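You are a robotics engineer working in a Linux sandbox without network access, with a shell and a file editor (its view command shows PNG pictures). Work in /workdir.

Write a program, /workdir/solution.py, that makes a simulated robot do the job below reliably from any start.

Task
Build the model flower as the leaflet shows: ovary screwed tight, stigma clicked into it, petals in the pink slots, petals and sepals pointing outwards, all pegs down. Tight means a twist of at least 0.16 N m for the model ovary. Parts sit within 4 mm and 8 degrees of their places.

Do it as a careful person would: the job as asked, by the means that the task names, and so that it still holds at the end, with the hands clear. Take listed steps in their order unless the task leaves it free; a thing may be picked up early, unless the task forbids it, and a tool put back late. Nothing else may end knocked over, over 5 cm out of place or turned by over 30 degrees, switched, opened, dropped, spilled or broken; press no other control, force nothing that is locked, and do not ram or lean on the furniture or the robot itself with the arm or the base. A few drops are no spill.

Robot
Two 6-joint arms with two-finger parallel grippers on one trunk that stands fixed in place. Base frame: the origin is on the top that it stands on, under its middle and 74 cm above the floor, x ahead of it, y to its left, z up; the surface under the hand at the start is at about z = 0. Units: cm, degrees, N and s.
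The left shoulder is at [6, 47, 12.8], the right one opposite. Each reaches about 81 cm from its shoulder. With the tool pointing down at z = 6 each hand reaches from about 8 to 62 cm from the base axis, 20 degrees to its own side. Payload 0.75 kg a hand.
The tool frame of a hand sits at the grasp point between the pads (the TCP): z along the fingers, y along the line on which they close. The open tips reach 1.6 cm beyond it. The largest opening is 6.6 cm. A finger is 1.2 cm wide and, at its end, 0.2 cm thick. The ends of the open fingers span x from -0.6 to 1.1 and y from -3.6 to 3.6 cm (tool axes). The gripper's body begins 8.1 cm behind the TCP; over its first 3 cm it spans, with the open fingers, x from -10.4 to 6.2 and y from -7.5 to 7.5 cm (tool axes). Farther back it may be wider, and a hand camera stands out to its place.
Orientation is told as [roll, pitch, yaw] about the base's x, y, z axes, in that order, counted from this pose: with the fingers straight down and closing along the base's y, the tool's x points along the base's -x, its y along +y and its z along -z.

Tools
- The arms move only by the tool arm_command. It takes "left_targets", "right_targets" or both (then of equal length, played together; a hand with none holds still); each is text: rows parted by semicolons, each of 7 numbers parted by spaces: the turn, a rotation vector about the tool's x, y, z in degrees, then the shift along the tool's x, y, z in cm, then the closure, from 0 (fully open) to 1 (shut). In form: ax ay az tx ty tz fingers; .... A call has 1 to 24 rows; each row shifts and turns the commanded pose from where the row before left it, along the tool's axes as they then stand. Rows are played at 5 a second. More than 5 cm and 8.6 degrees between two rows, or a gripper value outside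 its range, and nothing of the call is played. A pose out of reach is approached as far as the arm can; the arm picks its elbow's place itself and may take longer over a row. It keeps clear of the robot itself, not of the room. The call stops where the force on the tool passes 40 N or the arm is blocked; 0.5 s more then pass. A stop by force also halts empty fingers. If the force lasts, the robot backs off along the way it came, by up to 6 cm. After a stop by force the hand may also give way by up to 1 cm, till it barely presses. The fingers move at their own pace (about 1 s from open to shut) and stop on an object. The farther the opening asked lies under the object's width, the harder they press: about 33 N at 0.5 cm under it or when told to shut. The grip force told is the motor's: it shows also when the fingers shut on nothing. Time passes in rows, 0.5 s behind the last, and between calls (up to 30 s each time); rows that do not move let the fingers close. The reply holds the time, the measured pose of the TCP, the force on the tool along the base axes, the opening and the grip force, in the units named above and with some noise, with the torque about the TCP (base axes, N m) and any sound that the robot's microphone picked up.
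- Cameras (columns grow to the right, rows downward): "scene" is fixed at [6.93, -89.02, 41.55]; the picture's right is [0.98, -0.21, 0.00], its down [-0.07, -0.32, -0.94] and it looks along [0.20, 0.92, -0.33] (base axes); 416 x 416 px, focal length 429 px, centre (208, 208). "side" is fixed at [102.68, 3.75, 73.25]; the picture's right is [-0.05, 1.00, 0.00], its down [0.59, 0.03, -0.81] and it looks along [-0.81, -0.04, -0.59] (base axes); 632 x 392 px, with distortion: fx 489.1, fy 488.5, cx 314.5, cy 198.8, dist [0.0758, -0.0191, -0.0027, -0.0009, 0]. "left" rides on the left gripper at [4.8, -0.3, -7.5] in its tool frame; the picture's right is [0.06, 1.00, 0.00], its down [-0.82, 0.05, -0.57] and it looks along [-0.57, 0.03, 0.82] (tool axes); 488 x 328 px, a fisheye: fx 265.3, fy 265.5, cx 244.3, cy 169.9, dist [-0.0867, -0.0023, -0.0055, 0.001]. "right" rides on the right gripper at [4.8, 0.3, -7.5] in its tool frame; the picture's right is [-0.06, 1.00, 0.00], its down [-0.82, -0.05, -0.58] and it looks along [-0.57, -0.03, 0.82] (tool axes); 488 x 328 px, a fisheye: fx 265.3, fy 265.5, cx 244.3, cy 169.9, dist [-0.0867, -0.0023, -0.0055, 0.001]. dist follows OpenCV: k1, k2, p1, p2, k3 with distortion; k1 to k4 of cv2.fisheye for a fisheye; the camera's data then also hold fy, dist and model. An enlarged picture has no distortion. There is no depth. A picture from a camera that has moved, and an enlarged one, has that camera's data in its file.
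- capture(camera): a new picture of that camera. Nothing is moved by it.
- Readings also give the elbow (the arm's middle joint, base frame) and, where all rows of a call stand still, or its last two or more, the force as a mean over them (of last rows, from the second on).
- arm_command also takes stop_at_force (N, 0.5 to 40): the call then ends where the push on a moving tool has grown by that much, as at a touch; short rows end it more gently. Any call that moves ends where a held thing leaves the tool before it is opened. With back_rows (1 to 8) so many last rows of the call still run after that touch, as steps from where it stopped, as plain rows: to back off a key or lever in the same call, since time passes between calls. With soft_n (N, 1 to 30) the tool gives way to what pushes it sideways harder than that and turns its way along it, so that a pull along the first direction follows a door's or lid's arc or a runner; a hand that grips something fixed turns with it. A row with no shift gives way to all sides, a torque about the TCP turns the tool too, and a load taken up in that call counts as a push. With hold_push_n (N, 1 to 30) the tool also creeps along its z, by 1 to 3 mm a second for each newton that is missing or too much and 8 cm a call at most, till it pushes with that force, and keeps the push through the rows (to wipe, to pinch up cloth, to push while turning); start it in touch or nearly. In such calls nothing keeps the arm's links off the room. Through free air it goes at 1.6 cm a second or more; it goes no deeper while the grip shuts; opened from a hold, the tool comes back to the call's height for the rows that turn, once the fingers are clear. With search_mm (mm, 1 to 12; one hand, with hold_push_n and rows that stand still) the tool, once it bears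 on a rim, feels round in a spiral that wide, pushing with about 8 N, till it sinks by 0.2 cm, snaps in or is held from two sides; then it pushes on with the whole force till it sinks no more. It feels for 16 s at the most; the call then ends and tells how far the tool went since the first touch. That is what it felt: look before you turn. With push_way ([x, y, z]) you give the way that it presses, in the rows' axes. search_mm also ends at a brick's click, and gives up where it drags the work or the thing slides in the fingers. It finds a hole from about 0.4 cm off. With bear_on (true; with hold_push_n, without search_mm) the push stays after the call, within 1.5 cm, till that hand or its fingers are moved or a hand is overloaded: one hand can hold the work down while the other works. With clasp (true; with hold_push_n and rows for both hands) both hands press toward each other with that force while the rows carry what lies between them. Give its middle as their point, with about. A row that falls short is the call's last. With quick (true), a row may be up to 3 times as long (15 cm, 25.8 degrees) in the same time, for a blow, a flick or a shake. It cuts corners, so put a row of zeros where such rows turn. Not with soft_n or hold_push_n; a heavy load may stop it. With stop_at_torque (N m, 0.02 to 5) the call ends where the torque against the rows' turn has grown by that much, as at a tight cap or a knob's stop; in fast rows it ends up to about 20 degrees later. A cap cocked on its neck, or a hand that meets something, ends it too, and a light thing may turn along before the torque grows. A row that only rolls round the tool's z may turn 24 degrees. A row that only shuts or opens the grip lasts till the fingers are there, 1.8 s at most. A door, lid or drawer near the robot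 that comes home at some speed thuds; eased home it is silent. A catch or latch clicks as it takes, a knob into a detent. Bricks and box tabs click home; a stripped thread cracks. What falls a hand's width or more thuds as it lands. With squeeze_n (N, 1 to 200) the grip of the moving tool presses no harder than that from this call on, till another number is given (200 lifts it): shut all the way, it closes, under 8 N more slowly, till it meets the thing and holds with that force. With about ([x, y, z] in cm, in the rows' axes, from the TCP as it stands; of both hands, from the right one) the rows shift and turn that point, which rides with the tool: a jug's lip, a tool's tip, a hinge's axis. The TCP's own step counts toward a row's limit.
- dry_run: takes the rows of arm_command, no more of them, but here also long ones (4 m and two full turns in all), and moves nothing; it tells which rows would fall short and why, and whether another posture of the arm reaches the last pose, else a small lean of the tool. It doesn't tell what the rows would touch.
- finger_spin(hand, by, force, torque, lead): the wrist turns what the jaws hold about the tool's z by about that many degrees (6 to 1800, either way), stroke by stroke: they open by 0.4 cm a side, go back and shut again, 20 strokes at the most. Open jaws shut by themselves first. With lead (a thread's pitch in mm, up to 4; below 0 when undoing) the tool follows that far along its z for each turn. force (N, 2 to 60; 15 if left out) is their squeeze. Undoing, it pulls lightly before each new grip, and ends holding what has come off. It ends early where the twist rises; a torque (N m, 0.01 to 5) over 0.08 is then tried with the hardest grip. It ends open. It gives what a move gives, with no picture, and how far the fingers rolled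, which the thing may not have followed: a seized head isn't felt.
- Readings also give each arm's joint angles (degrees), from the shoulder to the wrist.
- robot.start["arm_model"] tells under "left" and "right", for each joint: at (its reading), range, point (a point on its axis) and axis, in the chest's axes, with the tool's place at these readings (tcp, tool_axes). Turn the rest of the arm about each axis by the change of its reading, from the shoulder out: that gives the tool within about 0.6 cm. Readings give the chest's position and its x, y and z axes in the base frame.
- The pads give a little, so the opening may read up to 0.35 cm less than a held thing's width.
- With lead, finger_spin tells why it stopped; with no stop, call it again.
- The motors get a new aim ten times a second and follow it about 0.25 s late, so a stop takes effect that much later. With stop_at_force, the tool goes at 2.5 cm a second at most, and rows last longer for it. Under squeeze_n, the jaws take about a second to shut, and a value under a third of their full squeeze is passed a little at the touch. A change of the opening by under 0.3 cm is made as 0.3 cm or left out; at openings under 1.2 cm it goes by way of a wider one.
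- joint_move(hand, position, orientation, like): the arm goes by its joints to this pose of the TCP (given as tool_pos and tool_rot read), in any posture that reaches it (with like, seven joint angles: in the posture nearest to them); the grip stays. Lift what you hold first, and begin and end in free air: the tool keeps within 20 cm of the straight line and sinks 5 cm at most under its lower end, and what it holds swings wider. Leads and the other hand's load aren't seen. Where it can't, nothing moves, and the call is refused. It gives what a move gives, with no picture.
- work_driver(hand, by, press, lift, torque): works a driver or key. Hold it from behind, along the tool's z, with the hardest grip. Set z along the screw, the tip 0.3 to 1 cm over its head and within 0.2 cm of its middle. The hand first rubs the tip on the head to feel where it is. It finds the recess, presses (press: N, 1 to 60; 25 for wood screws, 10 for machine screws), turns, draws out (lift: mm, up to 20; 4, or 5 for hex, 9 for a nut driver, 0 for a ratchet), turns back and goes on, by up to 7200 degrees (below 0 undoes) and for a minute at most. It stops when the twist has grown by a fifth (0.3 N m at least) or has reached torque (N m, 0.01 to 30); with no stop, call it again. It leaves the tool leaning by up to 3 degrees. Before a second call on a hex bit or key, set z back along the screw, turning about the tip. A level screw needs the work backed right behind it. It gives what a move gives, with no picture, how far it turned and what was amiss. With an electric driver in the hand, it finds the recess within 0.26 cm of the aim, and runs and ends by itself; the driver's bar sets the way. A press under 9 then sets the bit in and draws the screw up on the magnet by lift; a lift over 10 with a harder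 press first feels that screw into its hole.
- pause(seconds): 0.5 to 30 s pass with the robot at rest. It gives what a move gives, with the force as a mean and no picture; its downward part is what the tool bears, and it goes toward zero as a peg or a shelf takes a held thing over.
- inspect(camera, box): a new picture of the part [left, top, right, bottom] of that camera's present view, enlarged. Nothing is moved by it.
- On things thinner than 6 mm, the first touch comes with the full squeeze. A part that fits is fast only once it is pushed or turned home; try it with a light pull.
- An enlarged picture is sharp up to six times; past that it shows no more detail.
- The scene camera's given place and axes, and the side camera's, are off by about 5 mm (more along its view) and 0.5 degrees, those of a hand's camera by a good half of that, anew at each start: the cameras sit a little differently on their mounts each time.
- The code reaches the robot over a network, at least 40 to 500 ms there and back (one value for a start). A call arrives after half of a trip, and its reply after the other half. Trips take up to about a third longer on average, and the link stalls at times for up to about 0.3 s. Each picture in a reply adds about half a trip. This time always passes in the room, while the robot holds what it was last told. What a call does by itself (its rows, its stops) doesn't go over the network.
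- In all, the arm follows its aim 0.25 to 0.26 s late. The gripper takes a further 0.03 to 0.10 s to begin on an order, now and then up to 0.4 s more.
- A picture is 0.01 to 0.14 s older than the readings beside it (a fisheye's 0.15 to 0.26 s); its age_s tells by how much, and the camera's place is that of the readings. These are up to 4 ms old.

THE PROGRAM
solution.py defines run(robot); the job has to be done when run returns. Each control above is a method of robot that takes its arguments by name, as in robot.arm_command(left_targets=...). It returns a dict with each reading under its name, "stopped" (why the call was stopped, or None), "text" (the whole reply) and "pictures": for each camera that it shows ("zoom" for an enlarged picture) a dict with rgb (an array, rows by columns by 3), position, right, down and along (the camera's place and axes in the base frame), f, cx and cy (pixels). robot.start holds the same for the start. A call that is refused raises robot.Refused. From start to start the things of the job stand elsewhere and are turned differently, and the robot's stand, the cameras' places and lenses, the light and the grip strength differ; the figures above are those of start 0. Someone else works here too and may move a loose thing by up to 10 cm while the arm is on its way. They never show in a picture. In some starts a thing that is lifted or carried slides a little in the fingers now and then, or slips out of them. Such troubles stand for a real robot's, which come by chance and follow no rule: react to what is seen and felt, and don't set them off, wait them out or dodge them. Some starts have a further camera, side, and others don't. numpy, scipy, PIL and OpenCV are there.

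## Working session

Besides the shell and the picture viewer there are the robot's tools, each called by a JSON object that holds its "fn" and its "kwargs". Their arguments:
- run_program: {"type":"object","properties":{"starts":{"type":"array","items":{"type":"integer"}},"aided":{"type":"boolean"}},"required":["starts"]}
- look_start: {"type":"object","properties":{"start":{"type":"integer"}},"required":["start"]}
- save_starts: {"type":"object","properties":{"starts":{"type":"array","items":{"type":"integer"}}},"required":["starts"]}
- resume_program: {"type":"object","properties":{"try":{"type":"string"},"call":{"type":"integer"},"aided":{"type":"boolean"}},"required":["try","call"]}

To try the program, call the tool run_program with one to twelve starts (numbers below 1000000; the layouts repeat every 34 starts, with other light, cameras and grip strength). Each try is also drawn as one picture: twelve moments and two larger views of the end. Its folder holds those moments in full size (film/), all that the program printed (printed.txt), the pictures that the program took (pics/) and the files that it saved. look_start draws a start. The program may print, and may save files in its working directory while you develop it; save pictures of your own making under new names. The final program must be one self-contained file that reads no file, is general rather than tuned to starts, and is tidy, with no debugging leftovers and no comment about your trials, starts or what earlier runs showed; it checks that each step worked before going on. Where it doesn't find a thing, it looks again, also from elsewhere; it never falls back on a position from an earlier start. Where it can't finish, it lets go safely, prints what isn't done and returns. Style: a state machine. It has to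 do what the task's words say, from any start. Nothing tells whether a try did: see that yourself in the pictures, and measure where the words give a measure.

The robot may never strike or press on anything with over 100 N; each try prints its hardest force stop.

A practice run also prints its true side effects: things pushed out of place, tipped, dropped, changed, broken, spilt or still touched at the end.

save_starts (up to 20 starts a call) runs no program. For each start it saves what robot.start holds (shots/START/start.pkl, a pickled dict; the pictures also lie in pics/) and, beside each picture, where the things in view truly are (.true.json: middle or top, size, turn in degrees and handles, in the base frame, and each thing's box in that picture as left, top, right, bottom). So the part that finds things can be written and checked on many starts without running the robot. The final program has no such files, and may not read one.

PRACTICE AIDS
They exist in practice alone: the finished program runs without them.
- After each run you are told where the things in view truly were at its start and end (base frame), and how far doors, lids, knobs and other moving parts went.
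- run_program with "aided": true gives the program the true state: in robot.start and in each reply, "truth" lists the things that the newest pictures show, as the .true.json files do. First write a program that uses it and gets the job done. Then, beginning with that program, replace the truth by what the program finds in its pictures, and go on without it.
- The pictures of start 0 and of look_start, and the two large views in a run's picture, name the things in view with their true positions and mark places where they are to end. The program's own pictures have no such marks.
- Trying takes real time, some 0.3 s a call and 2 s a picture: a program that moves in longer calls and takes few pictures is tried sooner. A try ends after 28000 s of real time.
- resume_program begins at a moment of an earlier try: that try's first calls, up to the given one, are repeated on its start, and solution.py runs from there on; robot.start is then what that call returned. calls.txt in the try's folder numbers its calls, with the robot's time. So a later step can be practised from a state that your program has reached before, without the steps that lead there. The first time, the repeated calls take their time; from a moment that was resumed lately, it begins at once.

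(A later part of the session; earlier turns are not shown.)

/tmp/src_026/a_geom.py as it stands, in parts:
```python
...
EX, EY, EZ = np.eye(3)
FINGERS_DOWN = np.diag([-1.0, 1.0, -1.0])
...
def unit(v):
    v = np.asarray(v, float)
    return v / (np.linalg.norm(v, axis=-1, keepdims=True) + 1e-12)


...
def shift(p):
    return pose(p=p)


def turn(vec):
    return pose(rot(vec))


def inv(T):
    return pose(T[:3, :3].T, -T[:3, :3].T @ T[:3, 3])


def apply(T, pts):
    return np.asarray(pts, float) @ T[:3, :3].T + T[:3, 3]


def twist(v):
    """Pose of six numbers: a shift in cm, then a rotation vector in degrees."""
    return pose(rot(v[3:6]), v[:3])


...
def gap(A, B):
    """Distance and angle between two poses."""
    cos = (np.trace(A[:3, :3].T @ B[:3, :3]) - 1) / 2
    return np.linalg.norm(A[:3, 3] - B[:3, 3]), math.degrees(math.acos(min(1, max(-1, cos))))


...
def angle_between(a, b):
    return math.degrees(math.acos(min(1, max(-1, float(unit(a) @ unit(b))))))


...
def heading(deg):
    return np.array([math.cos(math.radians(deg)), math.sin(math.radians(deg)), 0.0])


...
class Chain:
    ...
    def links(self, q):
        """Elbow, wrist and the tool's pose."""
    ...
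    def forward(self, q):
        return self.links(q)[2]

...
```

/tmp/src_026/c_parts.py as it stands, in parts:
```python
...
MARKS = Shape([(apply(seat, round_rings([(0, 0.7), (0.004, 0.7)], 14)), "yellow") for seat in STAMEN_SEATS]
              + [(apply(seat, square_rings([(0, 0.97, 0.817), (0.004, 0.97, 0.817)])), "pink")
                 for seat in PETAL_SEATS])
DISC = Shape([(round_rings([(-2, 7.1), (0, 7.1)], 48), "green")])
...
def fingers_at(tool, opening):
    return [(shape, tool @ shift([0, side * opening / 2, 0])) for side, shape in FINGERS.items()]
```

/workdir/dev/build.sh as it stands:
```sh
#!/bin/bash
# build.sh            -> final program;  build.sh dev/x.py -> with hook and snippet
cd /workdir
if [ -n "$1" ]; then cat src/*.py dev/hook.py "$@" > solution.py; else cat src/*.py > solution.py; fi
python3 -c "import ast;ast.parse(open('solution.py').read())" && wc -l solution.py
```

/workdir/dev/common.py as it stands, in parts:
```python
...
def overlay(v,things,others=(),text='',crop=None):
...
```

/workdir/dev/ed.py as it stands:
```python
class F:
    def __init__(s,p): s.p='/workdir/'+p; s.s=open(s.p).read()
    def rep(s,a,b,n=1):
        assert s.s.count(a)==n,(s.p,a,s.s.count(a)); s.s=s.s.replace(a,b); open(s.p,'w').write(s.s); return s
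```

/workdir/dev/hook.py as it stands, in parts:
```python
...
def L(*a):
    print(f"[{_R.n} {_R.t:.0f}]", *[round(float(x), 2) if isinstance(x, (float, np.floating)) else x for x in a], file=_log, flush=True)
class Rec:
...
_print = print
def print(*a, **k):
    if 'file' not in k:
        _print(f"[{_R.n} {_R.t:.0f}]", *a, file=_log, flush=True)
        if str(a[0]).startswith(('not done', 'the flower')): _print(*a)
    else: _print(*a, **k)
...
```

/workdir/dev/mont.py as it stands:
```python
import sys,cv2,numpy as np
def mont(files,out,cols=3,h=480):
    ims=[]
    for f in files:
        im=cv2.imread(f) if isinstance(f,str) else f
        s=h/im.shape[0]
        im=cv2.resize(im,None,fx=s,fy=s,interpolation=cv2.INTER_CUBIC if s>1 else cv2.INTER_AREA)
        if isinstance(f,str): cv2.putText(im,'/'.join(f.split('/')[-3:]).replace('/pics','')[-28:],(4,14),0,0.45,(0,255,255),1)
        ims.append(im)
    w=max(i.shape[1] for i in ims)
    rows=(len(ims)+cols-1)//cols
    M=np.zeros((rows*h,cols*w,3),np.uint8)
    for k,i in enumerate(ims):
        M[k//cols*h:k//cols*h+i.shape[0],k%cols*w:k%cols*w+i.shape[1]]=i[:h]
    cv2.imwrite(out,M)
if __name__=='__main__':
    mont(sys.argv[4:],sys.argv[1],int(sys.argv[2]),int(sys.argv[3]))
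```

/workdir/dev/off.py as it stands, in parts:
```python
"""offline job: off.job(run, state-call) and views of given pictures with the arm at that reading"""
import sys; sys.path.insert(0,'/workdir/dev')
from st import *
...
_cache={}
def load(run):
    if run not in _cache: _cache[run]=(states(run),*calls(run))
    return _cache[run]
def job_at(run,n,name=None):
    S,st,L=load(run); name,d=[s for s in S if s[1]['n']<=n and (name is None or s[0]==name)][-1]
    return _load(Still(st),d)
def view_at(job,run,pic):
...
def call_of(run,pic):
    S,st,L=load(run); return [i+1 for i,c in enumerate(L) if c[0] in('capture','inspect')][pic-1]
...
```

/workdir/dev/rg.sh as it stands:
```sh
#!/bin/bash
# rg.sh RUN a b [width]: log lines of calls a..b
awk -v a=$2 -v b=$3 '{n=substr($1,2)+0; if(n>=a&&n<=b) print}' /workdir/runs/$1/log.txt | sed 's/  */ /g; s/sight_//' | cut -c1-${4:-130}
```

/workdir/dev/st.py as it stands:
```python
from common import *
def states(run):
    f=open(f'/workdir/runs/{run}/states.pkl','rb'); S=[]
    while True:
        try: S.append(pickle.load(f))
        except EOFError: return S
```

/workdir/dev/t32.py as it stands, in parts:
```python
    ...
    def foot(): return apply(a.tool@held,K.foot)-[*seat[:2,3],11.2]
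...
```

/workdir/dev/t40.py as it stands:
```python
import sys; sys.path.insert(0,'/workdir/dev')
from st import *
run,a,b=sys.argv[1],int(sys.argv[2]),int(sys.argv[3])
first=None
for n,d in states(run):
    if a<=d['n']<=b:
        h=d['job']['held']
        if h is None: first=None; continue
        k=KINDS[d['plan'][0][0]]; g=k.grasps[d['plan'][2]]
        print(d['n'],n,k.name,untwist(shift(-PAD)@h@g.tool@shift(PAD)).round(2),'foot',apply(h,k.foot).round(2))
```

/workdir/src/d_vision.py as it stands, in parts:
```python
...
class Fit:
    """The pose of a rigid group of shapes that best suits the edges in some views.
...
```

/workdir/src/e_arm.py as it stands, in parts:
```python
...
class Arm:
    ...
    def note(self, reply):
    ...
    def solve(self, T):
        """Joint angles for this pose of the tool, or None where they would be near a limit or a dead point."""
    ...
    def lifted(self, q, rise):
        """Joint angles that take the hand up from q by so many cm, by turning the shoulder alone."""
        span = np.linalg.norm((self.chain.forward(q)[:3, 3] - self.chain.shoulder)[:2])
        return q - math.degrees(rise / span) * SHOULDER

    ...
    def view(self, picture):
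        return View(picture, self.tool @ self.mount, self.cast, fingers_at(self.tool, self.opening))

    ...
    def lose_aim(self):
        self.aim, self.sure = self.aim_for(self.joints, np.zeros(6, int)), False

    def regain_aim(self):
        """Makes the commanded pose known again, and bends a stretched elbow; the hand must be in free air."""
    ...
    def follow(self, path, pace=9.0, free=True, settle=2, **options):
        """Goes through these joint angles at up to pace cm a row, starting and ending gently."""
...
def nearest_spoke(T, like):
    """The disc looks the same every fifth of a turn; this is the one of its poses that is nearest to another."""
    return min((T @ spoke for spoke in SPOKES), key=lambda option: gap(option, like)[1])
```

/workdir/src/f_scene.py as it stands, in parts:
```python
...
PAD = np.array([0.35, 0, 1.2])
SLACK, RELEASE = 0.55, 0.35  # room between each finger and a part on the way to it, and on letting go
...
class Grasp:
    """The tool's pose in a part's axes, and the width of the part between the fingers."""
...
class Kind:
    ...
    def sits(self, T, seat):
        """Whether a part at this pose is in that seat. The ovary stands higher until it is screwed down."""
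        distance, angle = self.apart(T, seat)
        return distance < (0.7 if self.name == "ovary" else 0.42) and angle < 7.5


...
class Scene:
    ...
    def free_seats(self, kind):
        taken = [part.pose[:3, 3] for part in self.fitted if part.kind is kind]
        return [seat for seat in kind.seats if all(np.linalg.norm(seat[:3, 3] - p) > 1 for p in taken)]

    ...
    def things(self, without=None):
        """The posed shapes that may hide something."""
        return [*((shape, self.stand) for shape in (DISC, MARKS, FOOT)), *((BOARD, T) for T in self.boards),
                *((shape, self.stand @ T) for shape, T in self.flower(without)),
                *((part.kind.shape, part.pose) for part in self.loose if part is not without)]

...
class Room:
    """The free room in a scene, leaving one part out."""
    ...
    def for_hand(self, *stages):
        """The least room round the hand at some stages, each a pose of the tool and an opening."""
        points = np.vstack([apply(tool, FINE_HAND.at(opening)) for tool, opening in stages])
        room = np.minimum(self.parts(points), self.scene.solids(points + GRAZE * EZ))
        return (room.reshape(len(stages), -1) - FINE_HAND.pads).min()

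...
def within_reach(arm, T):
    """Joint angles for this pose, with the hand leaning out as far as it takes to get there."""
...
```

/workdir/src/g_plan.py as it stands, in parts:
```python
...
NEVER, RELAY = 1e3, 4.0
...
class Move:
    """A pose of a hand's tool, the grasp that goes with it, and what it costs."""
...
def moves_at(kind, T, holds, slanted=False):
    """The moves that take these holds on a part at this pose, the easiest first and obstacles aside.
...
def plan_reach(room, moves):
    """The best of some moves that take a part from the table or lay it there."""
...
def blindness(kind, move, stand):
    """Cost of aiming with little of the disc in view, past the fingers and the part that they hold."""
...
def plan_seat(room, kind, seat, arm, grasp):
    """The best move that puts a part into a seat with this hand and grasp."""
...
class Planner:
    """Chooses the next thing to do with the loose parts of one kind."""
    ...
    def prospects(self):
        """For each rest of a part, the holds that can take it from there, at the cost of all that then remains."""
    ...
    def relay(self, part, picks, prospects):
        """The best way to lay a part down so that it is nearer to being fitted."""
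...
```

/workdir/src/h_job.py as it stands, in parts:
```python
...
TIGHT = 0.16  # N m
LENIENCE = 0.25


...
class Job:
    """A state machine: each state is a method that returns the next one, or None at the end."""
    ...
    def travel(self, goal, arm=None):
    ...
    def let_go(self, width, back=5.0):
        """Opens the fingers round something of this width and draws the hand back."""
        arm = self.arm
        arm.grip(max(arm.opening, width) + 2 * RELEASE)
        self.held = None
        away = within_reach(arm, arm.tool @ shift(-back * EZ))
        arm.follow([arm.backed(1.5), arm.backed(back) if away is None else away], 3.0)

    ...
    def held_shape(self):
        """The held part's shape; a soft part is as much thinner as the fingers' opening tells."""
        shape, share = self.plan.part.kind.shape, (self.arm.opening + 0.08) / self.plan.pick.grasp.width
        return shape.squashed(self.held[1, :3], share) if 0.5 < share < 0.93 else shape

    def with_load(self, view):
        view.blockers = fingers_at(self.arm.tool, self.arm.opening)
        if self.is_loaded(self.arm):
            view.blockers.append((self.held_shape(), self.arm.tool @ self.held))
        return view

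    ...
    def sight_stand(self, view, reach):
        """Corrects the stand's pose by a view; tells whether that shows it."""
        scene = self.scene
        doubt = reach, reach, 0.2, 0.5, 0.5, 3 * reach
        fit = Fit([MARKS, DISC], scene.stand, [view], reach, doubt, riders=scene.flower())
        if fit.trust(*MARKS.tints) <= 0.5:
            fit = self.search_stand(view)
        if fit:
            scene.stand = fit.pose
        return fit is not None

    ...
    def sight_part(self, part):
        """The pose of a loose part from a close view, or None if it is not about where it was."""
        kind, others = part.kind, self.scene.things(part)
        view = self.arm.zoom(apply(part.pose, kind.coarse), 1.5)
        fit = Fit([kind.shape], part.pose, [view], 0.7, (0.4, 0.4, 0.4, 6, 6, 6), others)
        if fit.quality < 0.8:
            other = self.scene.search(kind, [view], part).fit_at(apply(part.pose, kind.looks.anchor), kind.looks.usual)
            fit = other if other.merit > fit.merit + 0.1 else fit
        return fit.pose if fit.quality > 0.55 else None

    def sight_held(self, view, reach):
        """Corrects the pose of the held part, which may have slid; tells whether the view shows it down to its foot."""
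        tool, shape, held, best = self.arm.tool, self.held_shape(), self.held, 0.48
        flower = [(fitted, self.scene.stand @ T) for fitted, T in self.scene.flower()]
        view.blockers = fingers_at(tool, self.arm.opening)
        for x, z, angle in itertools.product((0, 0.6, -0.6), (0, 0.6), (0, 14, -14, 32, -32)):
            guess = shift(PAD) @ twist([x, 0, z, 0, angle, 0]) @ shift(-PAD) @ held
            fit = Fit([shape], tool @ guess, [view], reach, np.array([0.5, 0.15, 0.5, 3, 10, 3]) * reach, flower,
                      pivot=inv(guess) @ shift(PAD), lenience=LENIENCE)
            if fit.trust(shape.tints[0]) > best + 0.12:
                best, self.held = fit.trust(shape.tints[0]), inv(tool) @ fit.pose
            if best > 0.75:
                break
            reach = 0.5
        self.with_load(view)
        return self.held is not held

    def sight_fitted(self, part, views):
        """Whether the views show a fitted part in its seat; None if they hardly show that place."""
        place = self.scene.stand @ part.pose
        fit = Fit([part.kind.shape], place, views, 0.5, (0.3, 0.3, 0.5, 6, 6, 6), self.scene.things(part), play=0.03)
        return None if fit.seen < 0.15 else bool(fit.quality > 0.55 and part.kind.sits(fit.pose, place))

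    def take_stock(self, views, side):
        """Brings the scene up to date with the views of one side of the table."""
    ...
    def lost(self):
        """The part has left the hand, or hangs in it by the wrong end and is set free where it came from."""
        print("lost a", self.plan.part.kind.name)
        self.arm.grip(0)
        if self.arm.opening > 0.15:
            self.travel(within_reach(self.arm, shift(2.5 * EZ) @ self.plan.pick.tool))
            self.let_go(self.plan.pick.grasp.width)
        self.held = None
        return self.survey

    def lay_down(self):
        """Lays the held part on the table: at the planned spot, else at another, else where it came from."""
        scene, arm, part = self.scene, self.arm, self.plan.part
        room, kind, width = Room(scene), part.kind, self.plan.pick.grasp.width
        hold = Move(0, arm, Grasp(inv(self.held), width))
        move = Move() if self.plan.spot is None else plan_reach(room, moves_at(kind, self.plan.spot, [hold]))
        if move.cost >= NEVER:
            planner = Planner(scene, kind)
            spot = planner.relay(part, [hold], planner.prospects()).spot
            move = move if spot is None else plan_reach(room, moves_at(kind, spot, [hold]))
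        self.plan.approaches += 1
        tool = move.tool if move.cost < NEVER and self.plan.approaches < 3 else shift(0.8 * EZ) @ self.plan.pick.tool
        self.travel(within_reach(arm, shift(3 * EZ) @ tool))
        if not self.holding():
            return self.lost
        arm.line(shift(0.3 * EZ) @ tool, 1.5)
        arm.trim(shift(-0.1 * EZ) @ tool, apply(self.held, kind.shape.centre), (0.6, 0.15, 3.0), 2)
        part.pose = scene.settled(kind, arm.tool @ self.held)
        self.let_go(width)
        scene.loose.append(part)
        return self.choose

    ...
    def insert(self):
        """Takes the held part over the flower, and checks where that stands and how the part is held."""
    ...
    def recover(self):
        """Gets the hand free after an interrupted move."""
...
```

View /tmp/m.jpg

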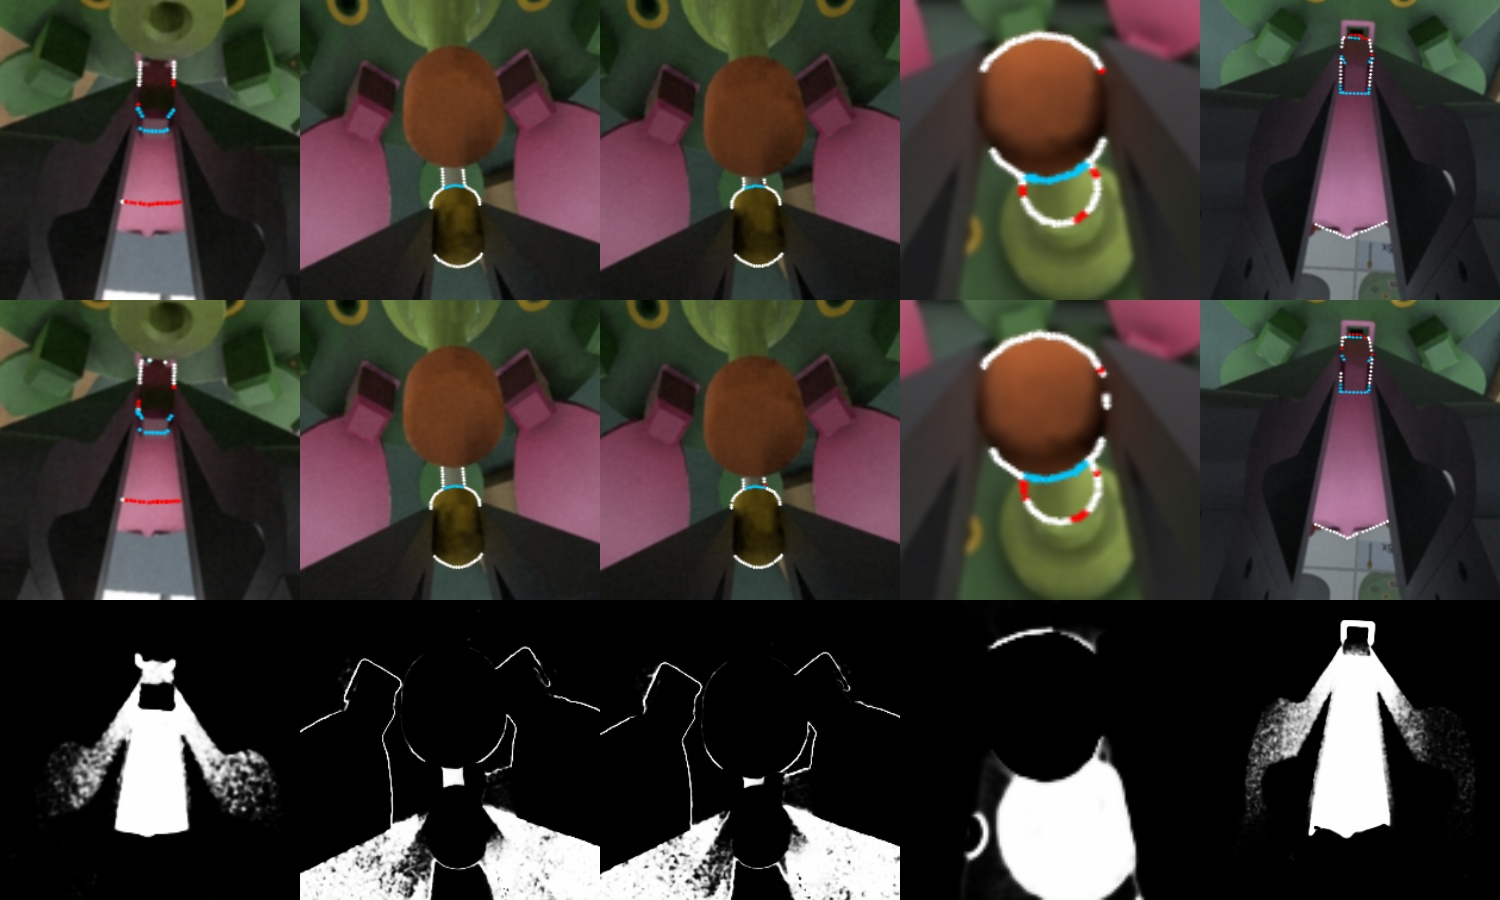

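```bash
cd /workdir; cat > /tmp/e3.py <<'EOF'
import sys; sys.path.insert(0,'/workdir/dev')
from ed import F
h=F('src/h_job.py')
s=h.s; a=s.index('    def sight_held('); b=s.index('    def sight_fitted(')
h.rep(s[a:b],'''    def sight_held(self, view, reach):
        """Corrects the pose of the held part, which may have slid; tells whether the view shows it down to its foot."""
        tool, shape, held = self.arm.tool, self.held_shape(), self.held
        flower = [(fitted, self.scene.stand @ T) for fitted, T in self.scene.flower()]
        view.blockers = fingers_at(tool, self.arm.opening)

        def fit_from(guess, reach):
            fit = Fit([shape], tool @ guess, [view], reach, np.array([0.5, 0.15, 0.5, 3, 10, 3]) * reach, flower,
                      pivot=inv(guess) @ shift(PAD), lenience=LENIENCE)
            return fit, fit.trust(shape.tints[0])

        best, trust = fit_from(held, reach)
        for x, z, angle in itertools.product((0, 0.6, -0.6), (0, 0.6), (0, 14, -14, 32, -32)):
            if trust > 0.75 or best.quality > 0.9:
                break
            fit, other = fit_from(shift(PAD) @ twist([x, 0, z, 0, angle, 0]) @ shift(-PAD) @ held, 0.5)
            if other > max(trust, 0.6) + 0.12:
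                best, trust = fit, other
        if trust > 0.6:
            self.held = inv(tool) @ best.pose
        self.with_load(view)
        return trust > 0.6

''')
EOF
python3 /tmp/e3.py; cd dev; cat > t51.py <<'EOF'
"""t51.py RUN...: stand and fitted trust, right and wrong, by lenience"""
import sys,re
from off import *
rng=np.random.default_rng(0); res=collections.defaultdict(list)
for run in sys.argv[2:]:
    log=open(f'/workdir/runs/{run}/log.txt').read()
    pics=[int(m) for m in re.findall(r'sight_stand True pic (\d+)',log)]; S=load(run)[0]
    for pic in pics:
        n=call_of(run,pic); name=[s for s in S if s[1]['n']<=n-1][-1][0]
        if name not in('insert','verify','align') or (name=='align' and pic%2): continue
        j=job_at(run,n-1); v=j.with_load(view_at(j,run,pic)); sc=j.scene
        after=[s for s in S if s[1]['n']>=n][0][1]['scene'][0]
        a=rng.uniform(0,360); wrong=shift(rng.uniform(1.5,7)*heading(a))@after@turn([0,0,rng.uniform(-36,36)]) if rng.random()<.7 else after@turn([0,0,rng.choice([-1,1])*rng.uniform(15,36)])
        for le in (0,.25):
            f=Fit([MARKS,DISC],after,[v],.7,(.7,.7,.2,.5,.5,2.1),riders=sc.flower(),lenience=le); res['stand ok',le].append((f.trust(*MARKS.tints),run,pic))
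            res['stand shift',le].append((-gap(f.pose,after)[0],run,pic))
            f=Fit([MARKS,DISC],wrong,[v],.7,(.7,.7,.2,.5,.5,2.1),riders=sc.flower(),lenience=le)
            if gap(nearest_spoke(f.pose,after),after)[0]>.4 or gap(nearest_spoke(f.pose,after),after)[1]>3: res['stand wrong',le].append((-f.trust(*MARKS.tints),run,pic))
            if name=='verify':
                sc.stand=after; part=sc.fitted[-1]; k=part.kind
                f=Fit([k.shape],after@part.pose,[v],.5,(.3,.3,.5,6,6,6),sc.things(part),play=.03,lenience=le); res['fit ok',le].append((f.quality,run,pic))
                for seat in sc.free_seats(k)[:2]:
                    f=Fit([k.shape],after@seat,[v],.5,(.3,.3,.5,6,6,6),sc.things(),play=.03,lenience=le)
                    if f.seen>.15 and k.sits(f.pose,after@seat): res['fit wrong',le].append((-f.quality,run,pic))
    import off; off._cache.clear()
pickle.dump(dict(res),open(sys.argv[1],'wb'))
EOF
export OMP_NUM_THREADS=1; R=($(cd ../runs; ls -d 027_*)); python3 t51.py /tmp/a.pkl ${R[@]:0:6} & python3 t51.py /tmp/b.pkl ${R[@]:6:6}; wait; python3 -c "
import pickle
a,b=(pickle.load(open(f'/tmp/{x}.pkl','rb')) for x in 'ab')
for k in sorted(a):
    x=sorted(a[k]+b[k]); print(k,len(x),[f'{abs(v):.2f}@{r[9:]}:{p}' for v,r,p in x[:6]],'p5 %.2f p50 %.2f'%(abs(x[len(x)//20][0]),abs(x[len(x)//2][0])))
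"
```

```text
('fit ok', 0) 200 ['0.67@91:88', '0.74@68:77', '0.76@72:94', '0.76@91:76', '0.76@84:82', '0.77@84:62'] p5 0.80 p50 0.92
('fit ok', 0.25) 200 ['0.70@91:83', '0.72@91:88', '0.76@84:82', '0.77@68:77', '0.77@72:94', '0.77@84:62'] p5 0.79 p50 0.93
('fit wrong', 0) 153 ['0.45@83:82', '0.43@93:78', '0.40@68:91', '0.39@79:86', '0.35@84:72', '0.31@84:72'] p5 0.25 p50 0.05
('fit wrong', 0.25) 171 ['0.70@83:104', '0.68@68:120', '0.67@72:120', '0.64@79:121', '0.64@84:41', '0.62@93:43'] p5 0.55 p50 0.26
('stand ok', 0) 559 ['0.52@92:42', '0.56@84:110', '0.56@93:66', '0.57@76:44', '0.59@76:42', '0.64@68:96'] p5 0.76 p50 0.91
('stand ok', 0.25) 559 ['0.52@92:42', '0.57@76:44', '0.59@76:42', '0.65@81:90', '0.75@68:96', '0.78@101:154'] p5 0.88 p50 0.97
('stand shift', 0) 559 ['0.44@76:72', '0.33@68:66', '0.14@79:66', '0.11@79:126', '0.10@83:80', '0.10@79:112'] p5 0.03 p50 0.00
('stand shift', 0.25) 559 ['0.44@76:72', '0.33@68:66', '0.14@79:66', '0.11@79:126', '0.10@79:112', '0.10@84:50'] p5 0.03 p50 0.00
('stand wrong', 0) 559 ['0.28@92:106', '0.20@79:144', '0.20@84:113', '0.18@68:125', '0.17@101:141', '0.17@68:68'] p5 0.13 p50 0.02
('stand wrong', 0.25) 559 ['0.44@101:147', '0.42@68:140', '0.42@68:147', '0.42@83:95', '0.41@76:107', '0.39@79:124'] p5 0.30 p50 0.17
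```

```bash
cd /workdir; cat > /tmp/e4.py <<'EOF'
import sys; sys.path.insert(0,'/workdir/dev')
from ed import F
h=F('src/h_job.py')
h.rep("return fit.pose if fit.quality > 0.55 else None","return fit.pose if fit.quality > 0.65 else None")
h.rep("if fit.trust(*MARKS.tints) <= 0.5:","if fit.trust(*MARKS.tints) < 0.45:")
h.rep(", lenience=LENIENCE)",", lenience=0.25)")
h.rep("LENIENCE = 0.25\n","")
EOF
python3 /tmp/e4.py; cd dev; cat > t52.py <<'EOF'
import sys,re
from off import *
ims=[]
for run in sys.argv[1:]:
    log=open(f'/workdir/runs/{run}/log.txt').read()
    for pic,q in re.findall(r'sight_part pic (\d+) q ([\d.]+)',log):
        if float(q)>0.8: continue
        pic=int(pic); n=call_of(run,pic); j=job_at(run,n-1); v=view_at(j,run,pic); j.arm.zoom=lambda *a:v; part=j.plan.part
        T=j.sight_part(part); print(run,pic,part.kind.name,q,None if T is None else (apply(T,part.kind.shape.centre).round(1),T[2,:3].round(2)))
        ims.append(cv2.resize(overlay(v,[(part.kind.shape,part.pose if T is None else T)],text=f'{run[9:]}:{pic} {T is not None}'),(300,300)))
    import off; off._cache.clear()
ims+=[ims[0]*0]*(-len(ims)%4); cv2.imwrite('/tmp/m.jpg',np.vstack([np.hstack(ims[i:i+4]) for i in range(0,len(ims),4)]))
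EOF
python3 t52.py $(cd ../runs; ls -d 027_*)
```

```text
027_start101 30 ovary 0.15 None
027_start101 55 sepal 0.00 None
027_start101 80 sepal 0.16 None
027_start72 29 ovary 0.56 (array([18.1, -7.5,  1.9]), array([ 0.99,  0.12, -0.05]))
027_start79 24 ovary 0.47 (array([32. , 18.1,  2.5]), array([0.97, 0.1 , 0.21]))
027_start79 30 ovary 0.45 (array([32.1, 18.2,  2.5]), array([ 0.97, -0.09,  0.23]))
027_start79 36 ovary 0.42 (array([32. , 18.3,  2.3]), array([ 0.95, -0.05,  0.31]))
027_start91 24 ovary 0.00 None
027_start91 33 ovary 0.58 None
027_start91 35 ovary 0.74 (array([12.2, 11.5,  1.7]), array([ 0.97,  0.  , -0.26]))
027_start93 96 stigma 0.22 None
```

View /tmp/m.jpg

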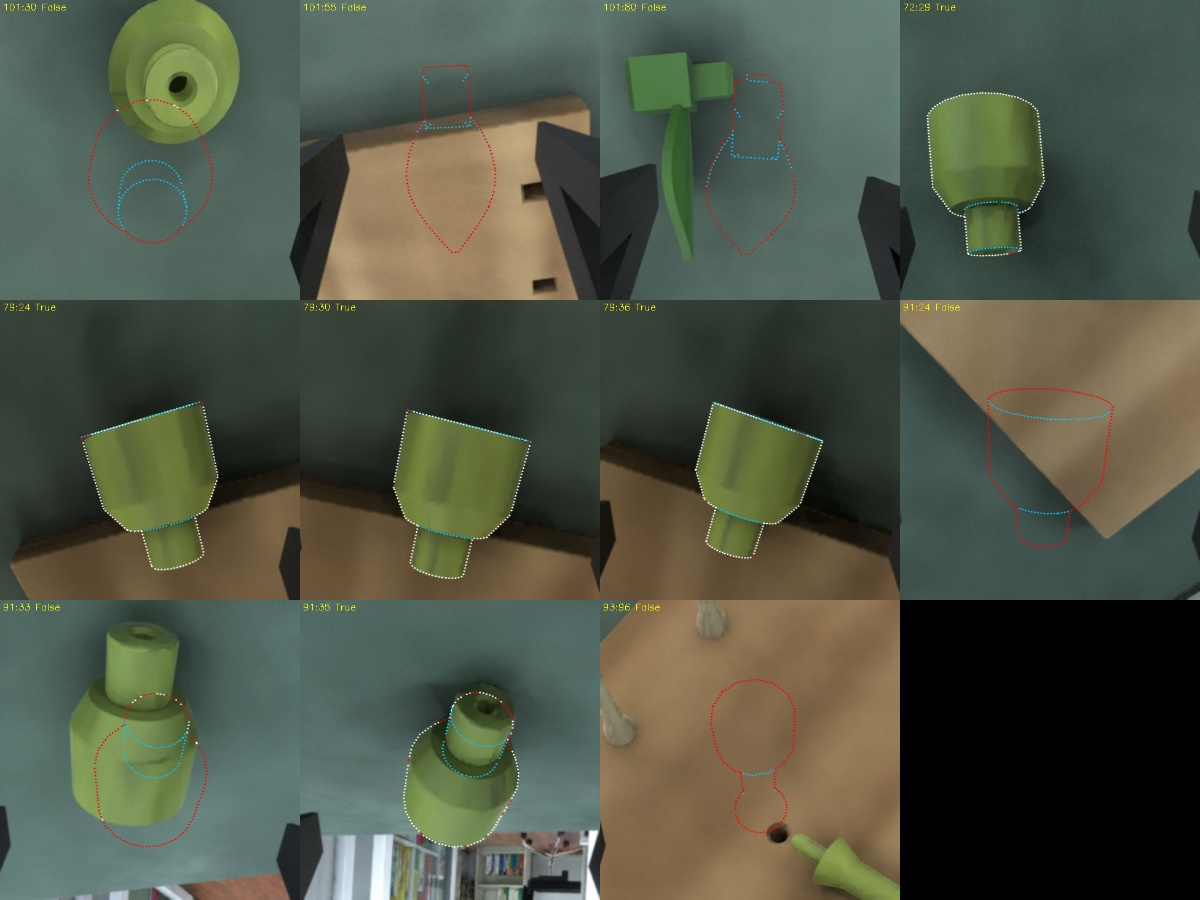

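```bash
cd /workdir; cat > /tmp/e5.py <<'EOF'
import sys; sys.path.insert(0,'/workdir/dev')
from ed import F
h=F('src/h_job.py')
h.rep('''            fit = other if other.merit > fit.merit + 0.1 else fit
''','''            other = Fit([kind.shape], other.pose, [view], 0.7, others=others)
            fit = other if other.merit > fit.merit + 0.1 else fit
''')
EOF
python3 /tmp/e5.py; cd dev; python3 t52.py 027_start91 027_start79 027_start72; ./rg.sh 027_start93 322 345 150 | grep -v trim; ./rg.sh 027_start91 272 290 150 | grep -v trim; python3 t40.py 027_start93 325 340;  python3 t40.py 027_start91 272 285
```

```text
027_start91 24 ovary 0.00 None
027_start91 33 ovary 0.58 (array([12.2, 11.4,  1.6]), array([ 0.92, -0.04, -0.38]))
027_start91 35 ovary 0.74 (array([12.2, 11.5,  1.7]), array([ 0.97,  0.  , -0.26]))
027_start79 24 ovary 0.47 (array([32. , 18.2,  2.4]), array([0.97, 0.1 , 0.21]))
027_start79 30 ovary 0.45 (array([32.1, 18.2,  2.5]), array([ 0.97, -0.09,  0.24]))
027_start79 36 ovary 0.42 (array([32. , 18.3,  2.3]), array([ 0.95, -0.05,  0.31]))
027_start72 29 ovary 0.56 (array([18.1, -7.5,  1.9]), array([ 0.99,  0.13, -0.05]))
[322 512] petal seated 0.19
[324 515] VERIFY
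[325 515] stand True pic 93 q 0.88 t 0.88 seen 0.44 n1 [ 0.01 0.04 -0.01 -0.13 -0.01 0.07]
[325 515] fitted petal True pic 93 q 0.94 t 0.94 seen 0.53 n1 [0. 0.06 0.08 1.02 2.27 0.07]
[325 515] CHOOSE
[325 515] FETCH stigma [ 37.3 -26.3 3.7] [-0. 0. 1.] right 0/20 0.61 
[328 522] part pic 94 q 1.00 t 1.00 seen 0.97 n1 [ 0.09 -0.05 -0.06 0.1 -1.4 -0.41]
[332 528] opening 1.63
[332 528] CARRY
[333 528] held True pic 95 q 1.00 t 1.00 seen 0.87 n1 [ 0.06 -0.04 -0.11 -0.99 -3.46 0.43]
[333 528] INSERT
[333 528] GIVE_BACK
[333 528] LAY_DOWN
[339 537] CHOOSE
[339 537] FETCH stigma [ 37.7 -26.2 4.9] [0.1 0. 1. ] right 0/50 2.59 
[341 541] part pic 96 q 0.22 t 0.22 seen 0.69 n9 [ -4.63 1.45 4.24 123.35 -16.95 121.5 ]
[341 541] opening 5.04
[341 541] SURVEY
[273 468] VERIFY
[274 468] stand True pic 76 q 0.81 t 0.81 seen 0.58 n1 [-0.02 -0.01 0. -0.03 -0.29 0.05]
[274 468] fitted petal True pic 76 q 0.76 t 0.76 seen 0.42 n1 [-0.06 0.02 0.12 -1.01 2.55 0.31]
[274 468] CHOOSE
[274 468] FETCH petal [38.4 36.8 2.8] [-0.1 -0. 1. ] left 0/20 1.23 
[276 472] part pic 77 q 0.86 t 0.86 seen 0.91 n1 [-0.07 0.09 -0.06 0.22 -0.58 -0.01]
[280 480] opening 1.04
[280 480] CARRY
[281 480] held True pic 78 q 0.89 t 0.89 seen 0.44 n1 [ 0.05 0.05 -0.07 0.29 -0.77 0.01]
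[281 480] INSERT
[281 480] GIVE_BACK
[281 480] LAY_DOWN
[287 492] CHOOSE
[287 492] FETCH petal [15.6 -8.4 0.5] [-0.5 -0. 0.9] right 0/20 0.6 
[290 498] part pic 79 q 0.94 t 0.94 seen 1.00 n1 [ 0.21 0.14 -0. 0.44 -0.63 0.27]
332 carry stigma [0.05 0.   0.03 0.   0.07 0.  ] foot [2.28 0.   6.39]
333 insert stigma [ 0.11 -0.04 -0.08 -0.99 -3.4   0.43] foot [2.03 0.06 6.39]
333 give_back stigma [ 0.11 -0.04 -0.08 -0.99 -3.4   0.43] foot [2.03 0.06 6.39]
333 lay_down stigma [ 0.11 -0.04 -0.08 -0.99 -3.4   0.43] foot [2.03 0.06 6.39]
280 carry petal [-0.06  0.   -0.07  0.   -0.16  0.  ] foot [0.92 0.   3.45]
281 insert petal [-0.01  0.05 -0.15  0.29 -0.93  0.01] foot [0.94 0.04 3.39]
281 give_back petal [-0.01  0.05 -0.15  0.29 -0.93  0.01] foot [0.94 0.04 3.39]
281 lay_down petal [-0.01  0.05 -0.15  0.29 -0.93  0.01] foot [0.94 0.04 3.39]
```

```bash
cd /workdir/dev; cat > t53.py <<'EOF'
import sys
from off import *
import common
for arg in sys.argv[1:]:
    run,n=arg.split(':'); j=job_at(run,int(n),'insert'); k=j.plan.part.kind; arm=j.plan.pick.arm; j.arm=arm; room=Room(j.scene)
    for name,g in (('nominal',j.plan.pick.grasp),('held',Grasp(inv(j.held),j.plan.pick.grasp.width))):
        cam=g.tool@arm.mount; s=apply(inv(cam),k.foot); print(arg,name,'sight',s[1]/s[2],'lean',angle_between(g.tool[:3,2],-EZ))
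        for seat in j.scene.free_seats(k):
            mv=moves_at(k,j.scene.stand@seat,[Move(0,arm,g)])
            print('  seat',seat is j.plan.seat,len(mv),round(plan_seat(room,k,seat,arm,g).cost,2))
            for m in mv[:3]:
                way=[arm.chain.forward(arm.lifted(arm.solve(m.tool),r)) for r in (0,1.4,2.8)]
                print('     ',round(m.cost,2),arm.solve(m.tool).round(0),'blind',round(blindness(k,m,j.scene.stand),2),'room',[round(room.for_hand(x),2) for x in ((m.tool,g.width+RELEASE),*((t,g.width) for t in way))])
EOF
python3 t53.py 027_start93:333 027_start91:281
```

```text
027_start93:333 nominal sight -0.46674269976242305 lean 20.000000000314866
  seat True 4 1.06
      1.06 [62. 40. 35.  3. 85. -7.] blind 0 room [np.float64(0.97), np.float64(0.97), np.float64(0.97), np.float64(0.97)]
      1.1 [63. 40. 35. -3. 86.  9.] blind 0 room [np.float64(0.97), np.float64(0.97), np.float64(0.97), np.float64(0.97)]
      1.98 [ 60.  42.  31.   8.  89. -23.] blind 0 room [np.float64(0.97), np.float64(0.97), np.float64(0.97), np.float64(0.97)]
027_start93:333 held sight -0.45026209168431586 lean 16.637669658245887
  seat True 0 1000.0
027_start91:281 nominal sight -0.2897471814384547 lean 20.000000000314866
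  seat False 0 1000.0
  seat False 0 1000.0
  seat False 0 1000.0
  seat True 1 2.62
      2.57 [60. 51. 29. -9. 81. 25.] blind 0 room [np.float64(0.63), np.float64(0.7), np.float64(0.97), np.float64(0.97)]
027_start91:281 held sight -0.2814775706638202 lean 19.07118223488721
  seat False 0 1000.0
  seat False 0 1000.0
  seat False 0 1000.0
  seat True 0 1000.0
```

```bash
cd /workdir; cat > /tmp/e6.py <<'EOF'
import sys; sys.path.insert(0,'/workdir/dev')
from ed import F
h=F('src/h_job.py')
s=h.s; a=s.index('    def lay_down('); b=s.index('        self.travel(within_reach(arm, shift(3 * EZ) @ tool))')
h.rep(s[a:b],'''    def resting_move(self):
        """The move that lays the held part down: at the planned spot, else at another, else where it came from."""
        scene, pick, part = self.scene, self.plan.pick, self.plan.part
        hold = Move(0, self.arm, Grasp(inv(self.held), pick.grasp.width))

        def spots():
            yield self.plan.spot
            planner = Planner(scene, part.kind)
            yield planner.relay(part, [hold], planner.prospects()).spot
            yield pick.tool @ inv(pick.grasp.tool)

        self.plan.approaches += 1
        for spot in spots() if self.plan.approaches < 3 else []:
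            move = Move() if spot is None else plan_reach(Room(scene), moves_at(part.kind, spot, [hold]))
            if move.cost < NEVER:
                return move.tool
        return shift(0.8 * EZ) @ pick.tool

    def lay_down(self):
        """Lays the held part on the table."""
        scene, arm, part = self.scene, self.arm, self.plan.part
        kind, tool = part.kind, self.resting_move()
''')
h.rep('''        self.let_go(width)
        scene.loose.append(part)''','''        self.let_go(self.plan.pick.grasp.width)
        scene.loose.append(part)''')
h.rep("def resting_move(self):\n        \"\"\"The move that lays","def resting_tool(self):\n        \"\"\"The tool's pose that lays")
h.rep("self.resting_move()","self.resting_tool()")
h.rep('''        """The tool's pose that lays the held part down: at the planned spot, else at another, else where it came from."""''','''        """The tool's pose for laying the held part down: at the planned spot, at another, or where it came from."""''')
EOF
python3 /tmp/e6.py
cat > dev/e11.py <<'EOF'
def run(robot):
    robot = Rec(robot); job = Job(robot); job.calibrated = True
    for arm, yaw in ((job.arms[1], 40), (job.arms[0], 25)):
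        job.arm = arm; arm.regain_aim()
        arm.follow([np.array([yaw, 30, 40, 0, 100, 0.])]); L('start', arm.read, arm.tool[:3, 3])
        for out in (2.5, 5):
            T = arm.chain.forward(arm.aim); w = unit(arm.chain.links(arm.aim)[1] - arm.chain.shoulder) @ T[:3, :3]
            row = lambda k: ' '.join(f'{v:.3f}' for v in (0, 0, 0, *(w * k), 0))
            arm.note(robot.arm_command(**{arm.hand + '_targets': ';'.join([row(out / 5)] * 5 + [row(0)] * 2)})); L('out', arm.read, arm.reply['stopped'], 'out of reach' in arm.reply['text'])
            arm.lose_aim()
            for k in range(3):
                try: s = job.recover(); L('recovered', arm.read, arm.tool[:3, 3], arm.sure); break
                except (Stopped, robot.Refused) as e: L('again', e, arm.read)
            try: arm.follow([np.array([yaw, 30, 40, 0, 100, 0.])]); L('back', arm.read)
            except Stopped as e: L('stuck', e, arm.read)
    print('the flower test'); _print(open('log.txt').read())
EOF
dev/build.sh dev/e11.py
```

```text
2206 solution.py
```

{"fn": "run_program", "kwargs": {"starts": [81]}}

```text
start 81: the program ran to its end; ended at 30 s after 20 calls; force stops 0; side effects: none; picture: runs/028_start81/film.png
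truly, at the start (base frame, cm): flower model stand middle [28.1, 1.9, 6.3], turned -150.0 degrees; model petal middle [22.2, 45.8, 1.4], turned -150.0 degrees; model sepal middle [21.1, -16.5, 2.0], turned -90.0 degrees; model stamen middle [36.5, -16.5, 4.8], turned -90.0 degrees; model petal middle [24.2, 32.7, 2.8], turned -90.0 degrees; model sepal middle [21.1, -21.5, 2.0], turned -90.0 degrees; model stamen middle [36.5, -21.5, 4.8], turned -90.0 degrees; model petal middle [24.2, 24.1, 2.8], turned -90.0 degrees; model sepal middle [4.4, -21.6, 0.9], turned 0.0 degrees; model stamen middle [36.5, -26.5, 4.8], turned -90.0 degrees; model petal middle [35.2, 41.3, 2.8], turned -90.0 degrees; model sepal middle [21.1, -31.5, 2.0], turned -90.0 degrees; model stamen middle [36.5, -31.5, 4.8], turned -90.0 degrees; model petal middle [35.2, 32.7, 2.8], turned -90.0 degrees; model sepal middle [21.1, -36.5, 2.0], turned -90.0 degrees; model stamen middle [36.5, -36.5, 4.8], turned -90.0 degrees
truly, at the end (base frame, cm): flower model stand middle [28.1, 1.9, 6.3], turned -150.0 degrees; model petal middle [22.2, 45.8, 1.4], turned -150.0 degrees; model sepal middle [21.1, -16.5, 2.0], turned -90.0 degrees; model stamen middle [36.5, -16.5, 4.8], turned -90.0 degrees; model petal middle [24.2, 32.7, 2.8], turned -90.0 degrees; model sepal middle [21.1, -21.5, 2.0], turned -90.0 degrees; model stamen middle [36.5, -21.5, 4.8], turned -90.0 degrees; model petal middle [24.2, 24.1, 2.8], turned -90.0 degrees; model sepal middle [4.4, -21.6, 0.9], turned 0.0 degrees; model stamen middle [36.5, -26.5, 4.8], turned -90.0 degrees; model petal middle [35.2, 41.3, 2.8], turned -90.0 degrees; model sepal middle [21.1, -31.5, 2.0], turned -90.0 degrees; model stamen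 middle [36.5, -31.5, 4.8], turned -90.0 degrees; model petal middle [35.2, 32.7, 2.8], turned -90.0 degrees; model sepal middle [21.1, -36.5, 2.0], turned -90.0 degrees; model stamen middle [36.5, -36.5, 4.8], turned -90.0 degrees
the flower test
[2 3] start [39.92 29.84 40.05 -0.05 99.91 -0.28] [ 45.75 -13.78  26.52]
[3 5] out [ 39.92  41.92  15.68  -0.07 111.9   -0.2 ] None True
[5 8] recovered [ 39.9   28.63  33.45  -0.05 102.92  -0.2 ] [ 45.36 -14.13  31.04] True
[6 9] back [39.96 29.87 40.33  0.09 99.9   0.07]
[7 11] out [ 39.94  42.7   15.71   0.09 112.69   0.17] None True
[9 13] recovered [ 39.92  28.97  33.61  -0.03 103.22   0.11] [ 45.34 -14.12  30.62] True
[10 15] back [ 39.93  30.14  40.08   0.1  100.07   0.05]
[12 18] start [24.71 30.04 39.96 -0.1  99.8  -0.01] [53.17 25.33 26.4 ]
[13 20] out [ 24.7   41.54  16.66   0.   111.5   -0.  ] None True
[15 23] recovered [ 24.64  28.74  33.83   0.02 102.93  -0.05] [52.61 25.61 30.73] True
[16 24] back [25.02 29.74 40.74  0.01 99.72 -0.08]
[17 26] out [ 25.07  41.87  16.73   0.01 112.1   -0.03] None True
[19 28] recovered [ 25.03  29.21  33.66   0.02 103.72  -0.07] [52.37 25.34 30.33] True
[20 30] back [ 25.09  30.13  39.79  -0.1  100.18  -0.03]
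[20 30] the flower test
```

```bash
cd /workdir; cat > dev/e11.py <<'EOF'
def run(robot):
    robot = Rec(robot); job = Job(robot); job.calibrated = True
    arm, yaw = job.arms[1], 40
    job.arm = arm; arm.regain_aim()
    for el in (6, 3):
        arm.follow([np.array([yaw, 30, 40, 0, 100, 0.])]); L('start', arm.read, arm.tool[:3, 3])
        q = np.array([yaw, 50, el, 0, 110, 0.]); T = arm.chain.forward(q)
        ang = Rotation.from_matrix(T[:3, :3] @ FINGERS_DOWN).as_euler("xyz", degrees=True)
        try: arm.note(robot.joint_move(hand='right', position=T[:3, 3].tolist(), orientation=ang.tolist(), like=np.insert(q, 2, 0).tolist()))
        except robot.Refused as e: L('refused', e)
        L('stretched', arm.read); arm.lose_aim()
        try: arm.follow([np.array([yaw, 30, 60, 0, 80, 0.])]); L('came back', arm.read)
        except Stopped as e: L('stuck', e, arm.read)
        for k in range(3):
            try: s = job.recover(); L('recovered', arm.read, arm.tool[:3, 3], arm.sure); break
            except (Stopped, robot.Refused) as e: L('again', e, arm.read)
        try: arm.follow([np.array([yaw, 30, 40, 0, 100, 0.])]); L('back', arm.read)
        except Stopped as e: L('stuck', e, arm.read)
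    _print(open('log.txt').read())
EOF
dev/build.sh dev/e11.py
```

```text
2209 solution.py
```

{"fn": "run_program", "kwargs": {"starts": [81]}}

```text
start 81: the program ran to its end; ended at 24 s after 15 calls; force stops 0; side effects: none; picture: runs/029_start81/film.png
truly, at the start (base frame, cm): flower model stand middle [28.1, 1.9, 6.3], turned -150.0 degrees; model petal middle [22.2, 45.8, 1.4], turned -150.0 degrees; model sepal middle [21.1, -16.5, 2.0], turned -90.0 degrees; model stamen middle [36.5, -16.5, 4.8], turned -90.0 degrees; model petal middle [24.2, 32.7, 2.8], turned -90.0 degrees; model sepal middle [21.1, -21.5, 2.0], turned -90.0 degrees; model stamen middle [36.5, -21.5, 4.8], turned -90.0 degrees; model petal middle [24.2, 24.1, 2.8], turned -90.0 degrees; model sepal middle [4.4, -21.6, 0.9], turned 0.0 degrees; model stamen middle [36.5, -26.5, 4.8], turned -90.0 degrees; model petal middle [35.2, 41.3, 2.8], turned -90.0 degrees; model sepal middle [21.1, -31.5, 2.0], turned -90.0 degrees; model stamen middle [36.5, -31.5, 4.8], turned -90.0 degrees; model petal middle [35.2, 32.7, 2.8], turned -90.0 degrees; model sepal middle [21.1, -36.5, 2.0], turned -90.0 degrees; model stamen middle [36.5, -36.5, 4.8], turned -90.0 degrees
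truly, at the end (base frame, cm): flower model stand middle [28.1, 1.9, 6.3], turned -150.0 degrees; model petal middle [22.2, 45.8, 1.4], turned -150.0 degrees; model sepal middle [21.1, -16.5, 2.0], turned -90.0 degrees; model stamen middle [36.5, -16.5, 4.8], turned -90.0 degrees; model petal middle [24.2, 32.7, 2.8], turned -90.0 degrees; model sepal middle [21.1, -21.5, 2.0], turned -90.0 degrees; model stamen middle [36.5, -21.5, 4.8], turned -90.0 degrees; model petal middle [24.2, 24.1, 2.8], turned -90.0 degrees; model sepal middle [4.4, -21.6, 0.9], turned 0.0 degrees; model stamen middle [36.5, -26.5, 4.8], turned -90.0 degrees; model petal middle [35.2, 41.3, 2.8], turned -90.0 degrees; model sepal middle [21.1, -31.5, 2.0], turned -90.0 degrees; model stamen middle [36.5, -31.5, 4.8], turned -90.0 degrees; model petal middle [35.2, 32.7, 2.8], turned -90.0 degrees; model sepal middle [21.1, -36.5, 2.0], turned -90.0 degrees; model stamen middle [36.5, -36.5, 4.8], turned -90.0 degrees
[2 3] start [39.92 29.84 40.05 -0.05 99.91 -0.28] [ 45.75 -13.78  26.52]
[3 5] stretched [ 39.97  47.08  14.61   0.05 106.51  -0.21]
[4 7] came back [40.03 30.29 60.35 -0.08 79.16  0.44]
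[7 11] recovered [39.99 25.46 58.7  -0.1  81.44  0.4 ] [ 46.7  -12.92  21.04] True
[8 13] back [40.   29.56 40.71 -0.02 99.73  0.1 ]
[9 14] start [39.99 29.73 40.31 -0.02 99.95  0.08] [ 45.64 -13.78  26.47]
[10 16] stretched [ 39.96  42.44  20.68  -0.02 101.88   0.06]
[11 18] came back [40.03 30.61 59.48 -0.09 79.71 -0.05]
[14 22] recovered [40.06 25.89 56.68 -0.22 82.03  0.09] [ 47.01 -12.63  21.82] True
[15 24] back [39.99 29.67 40.55 -0.12 99.78  0.07]
```

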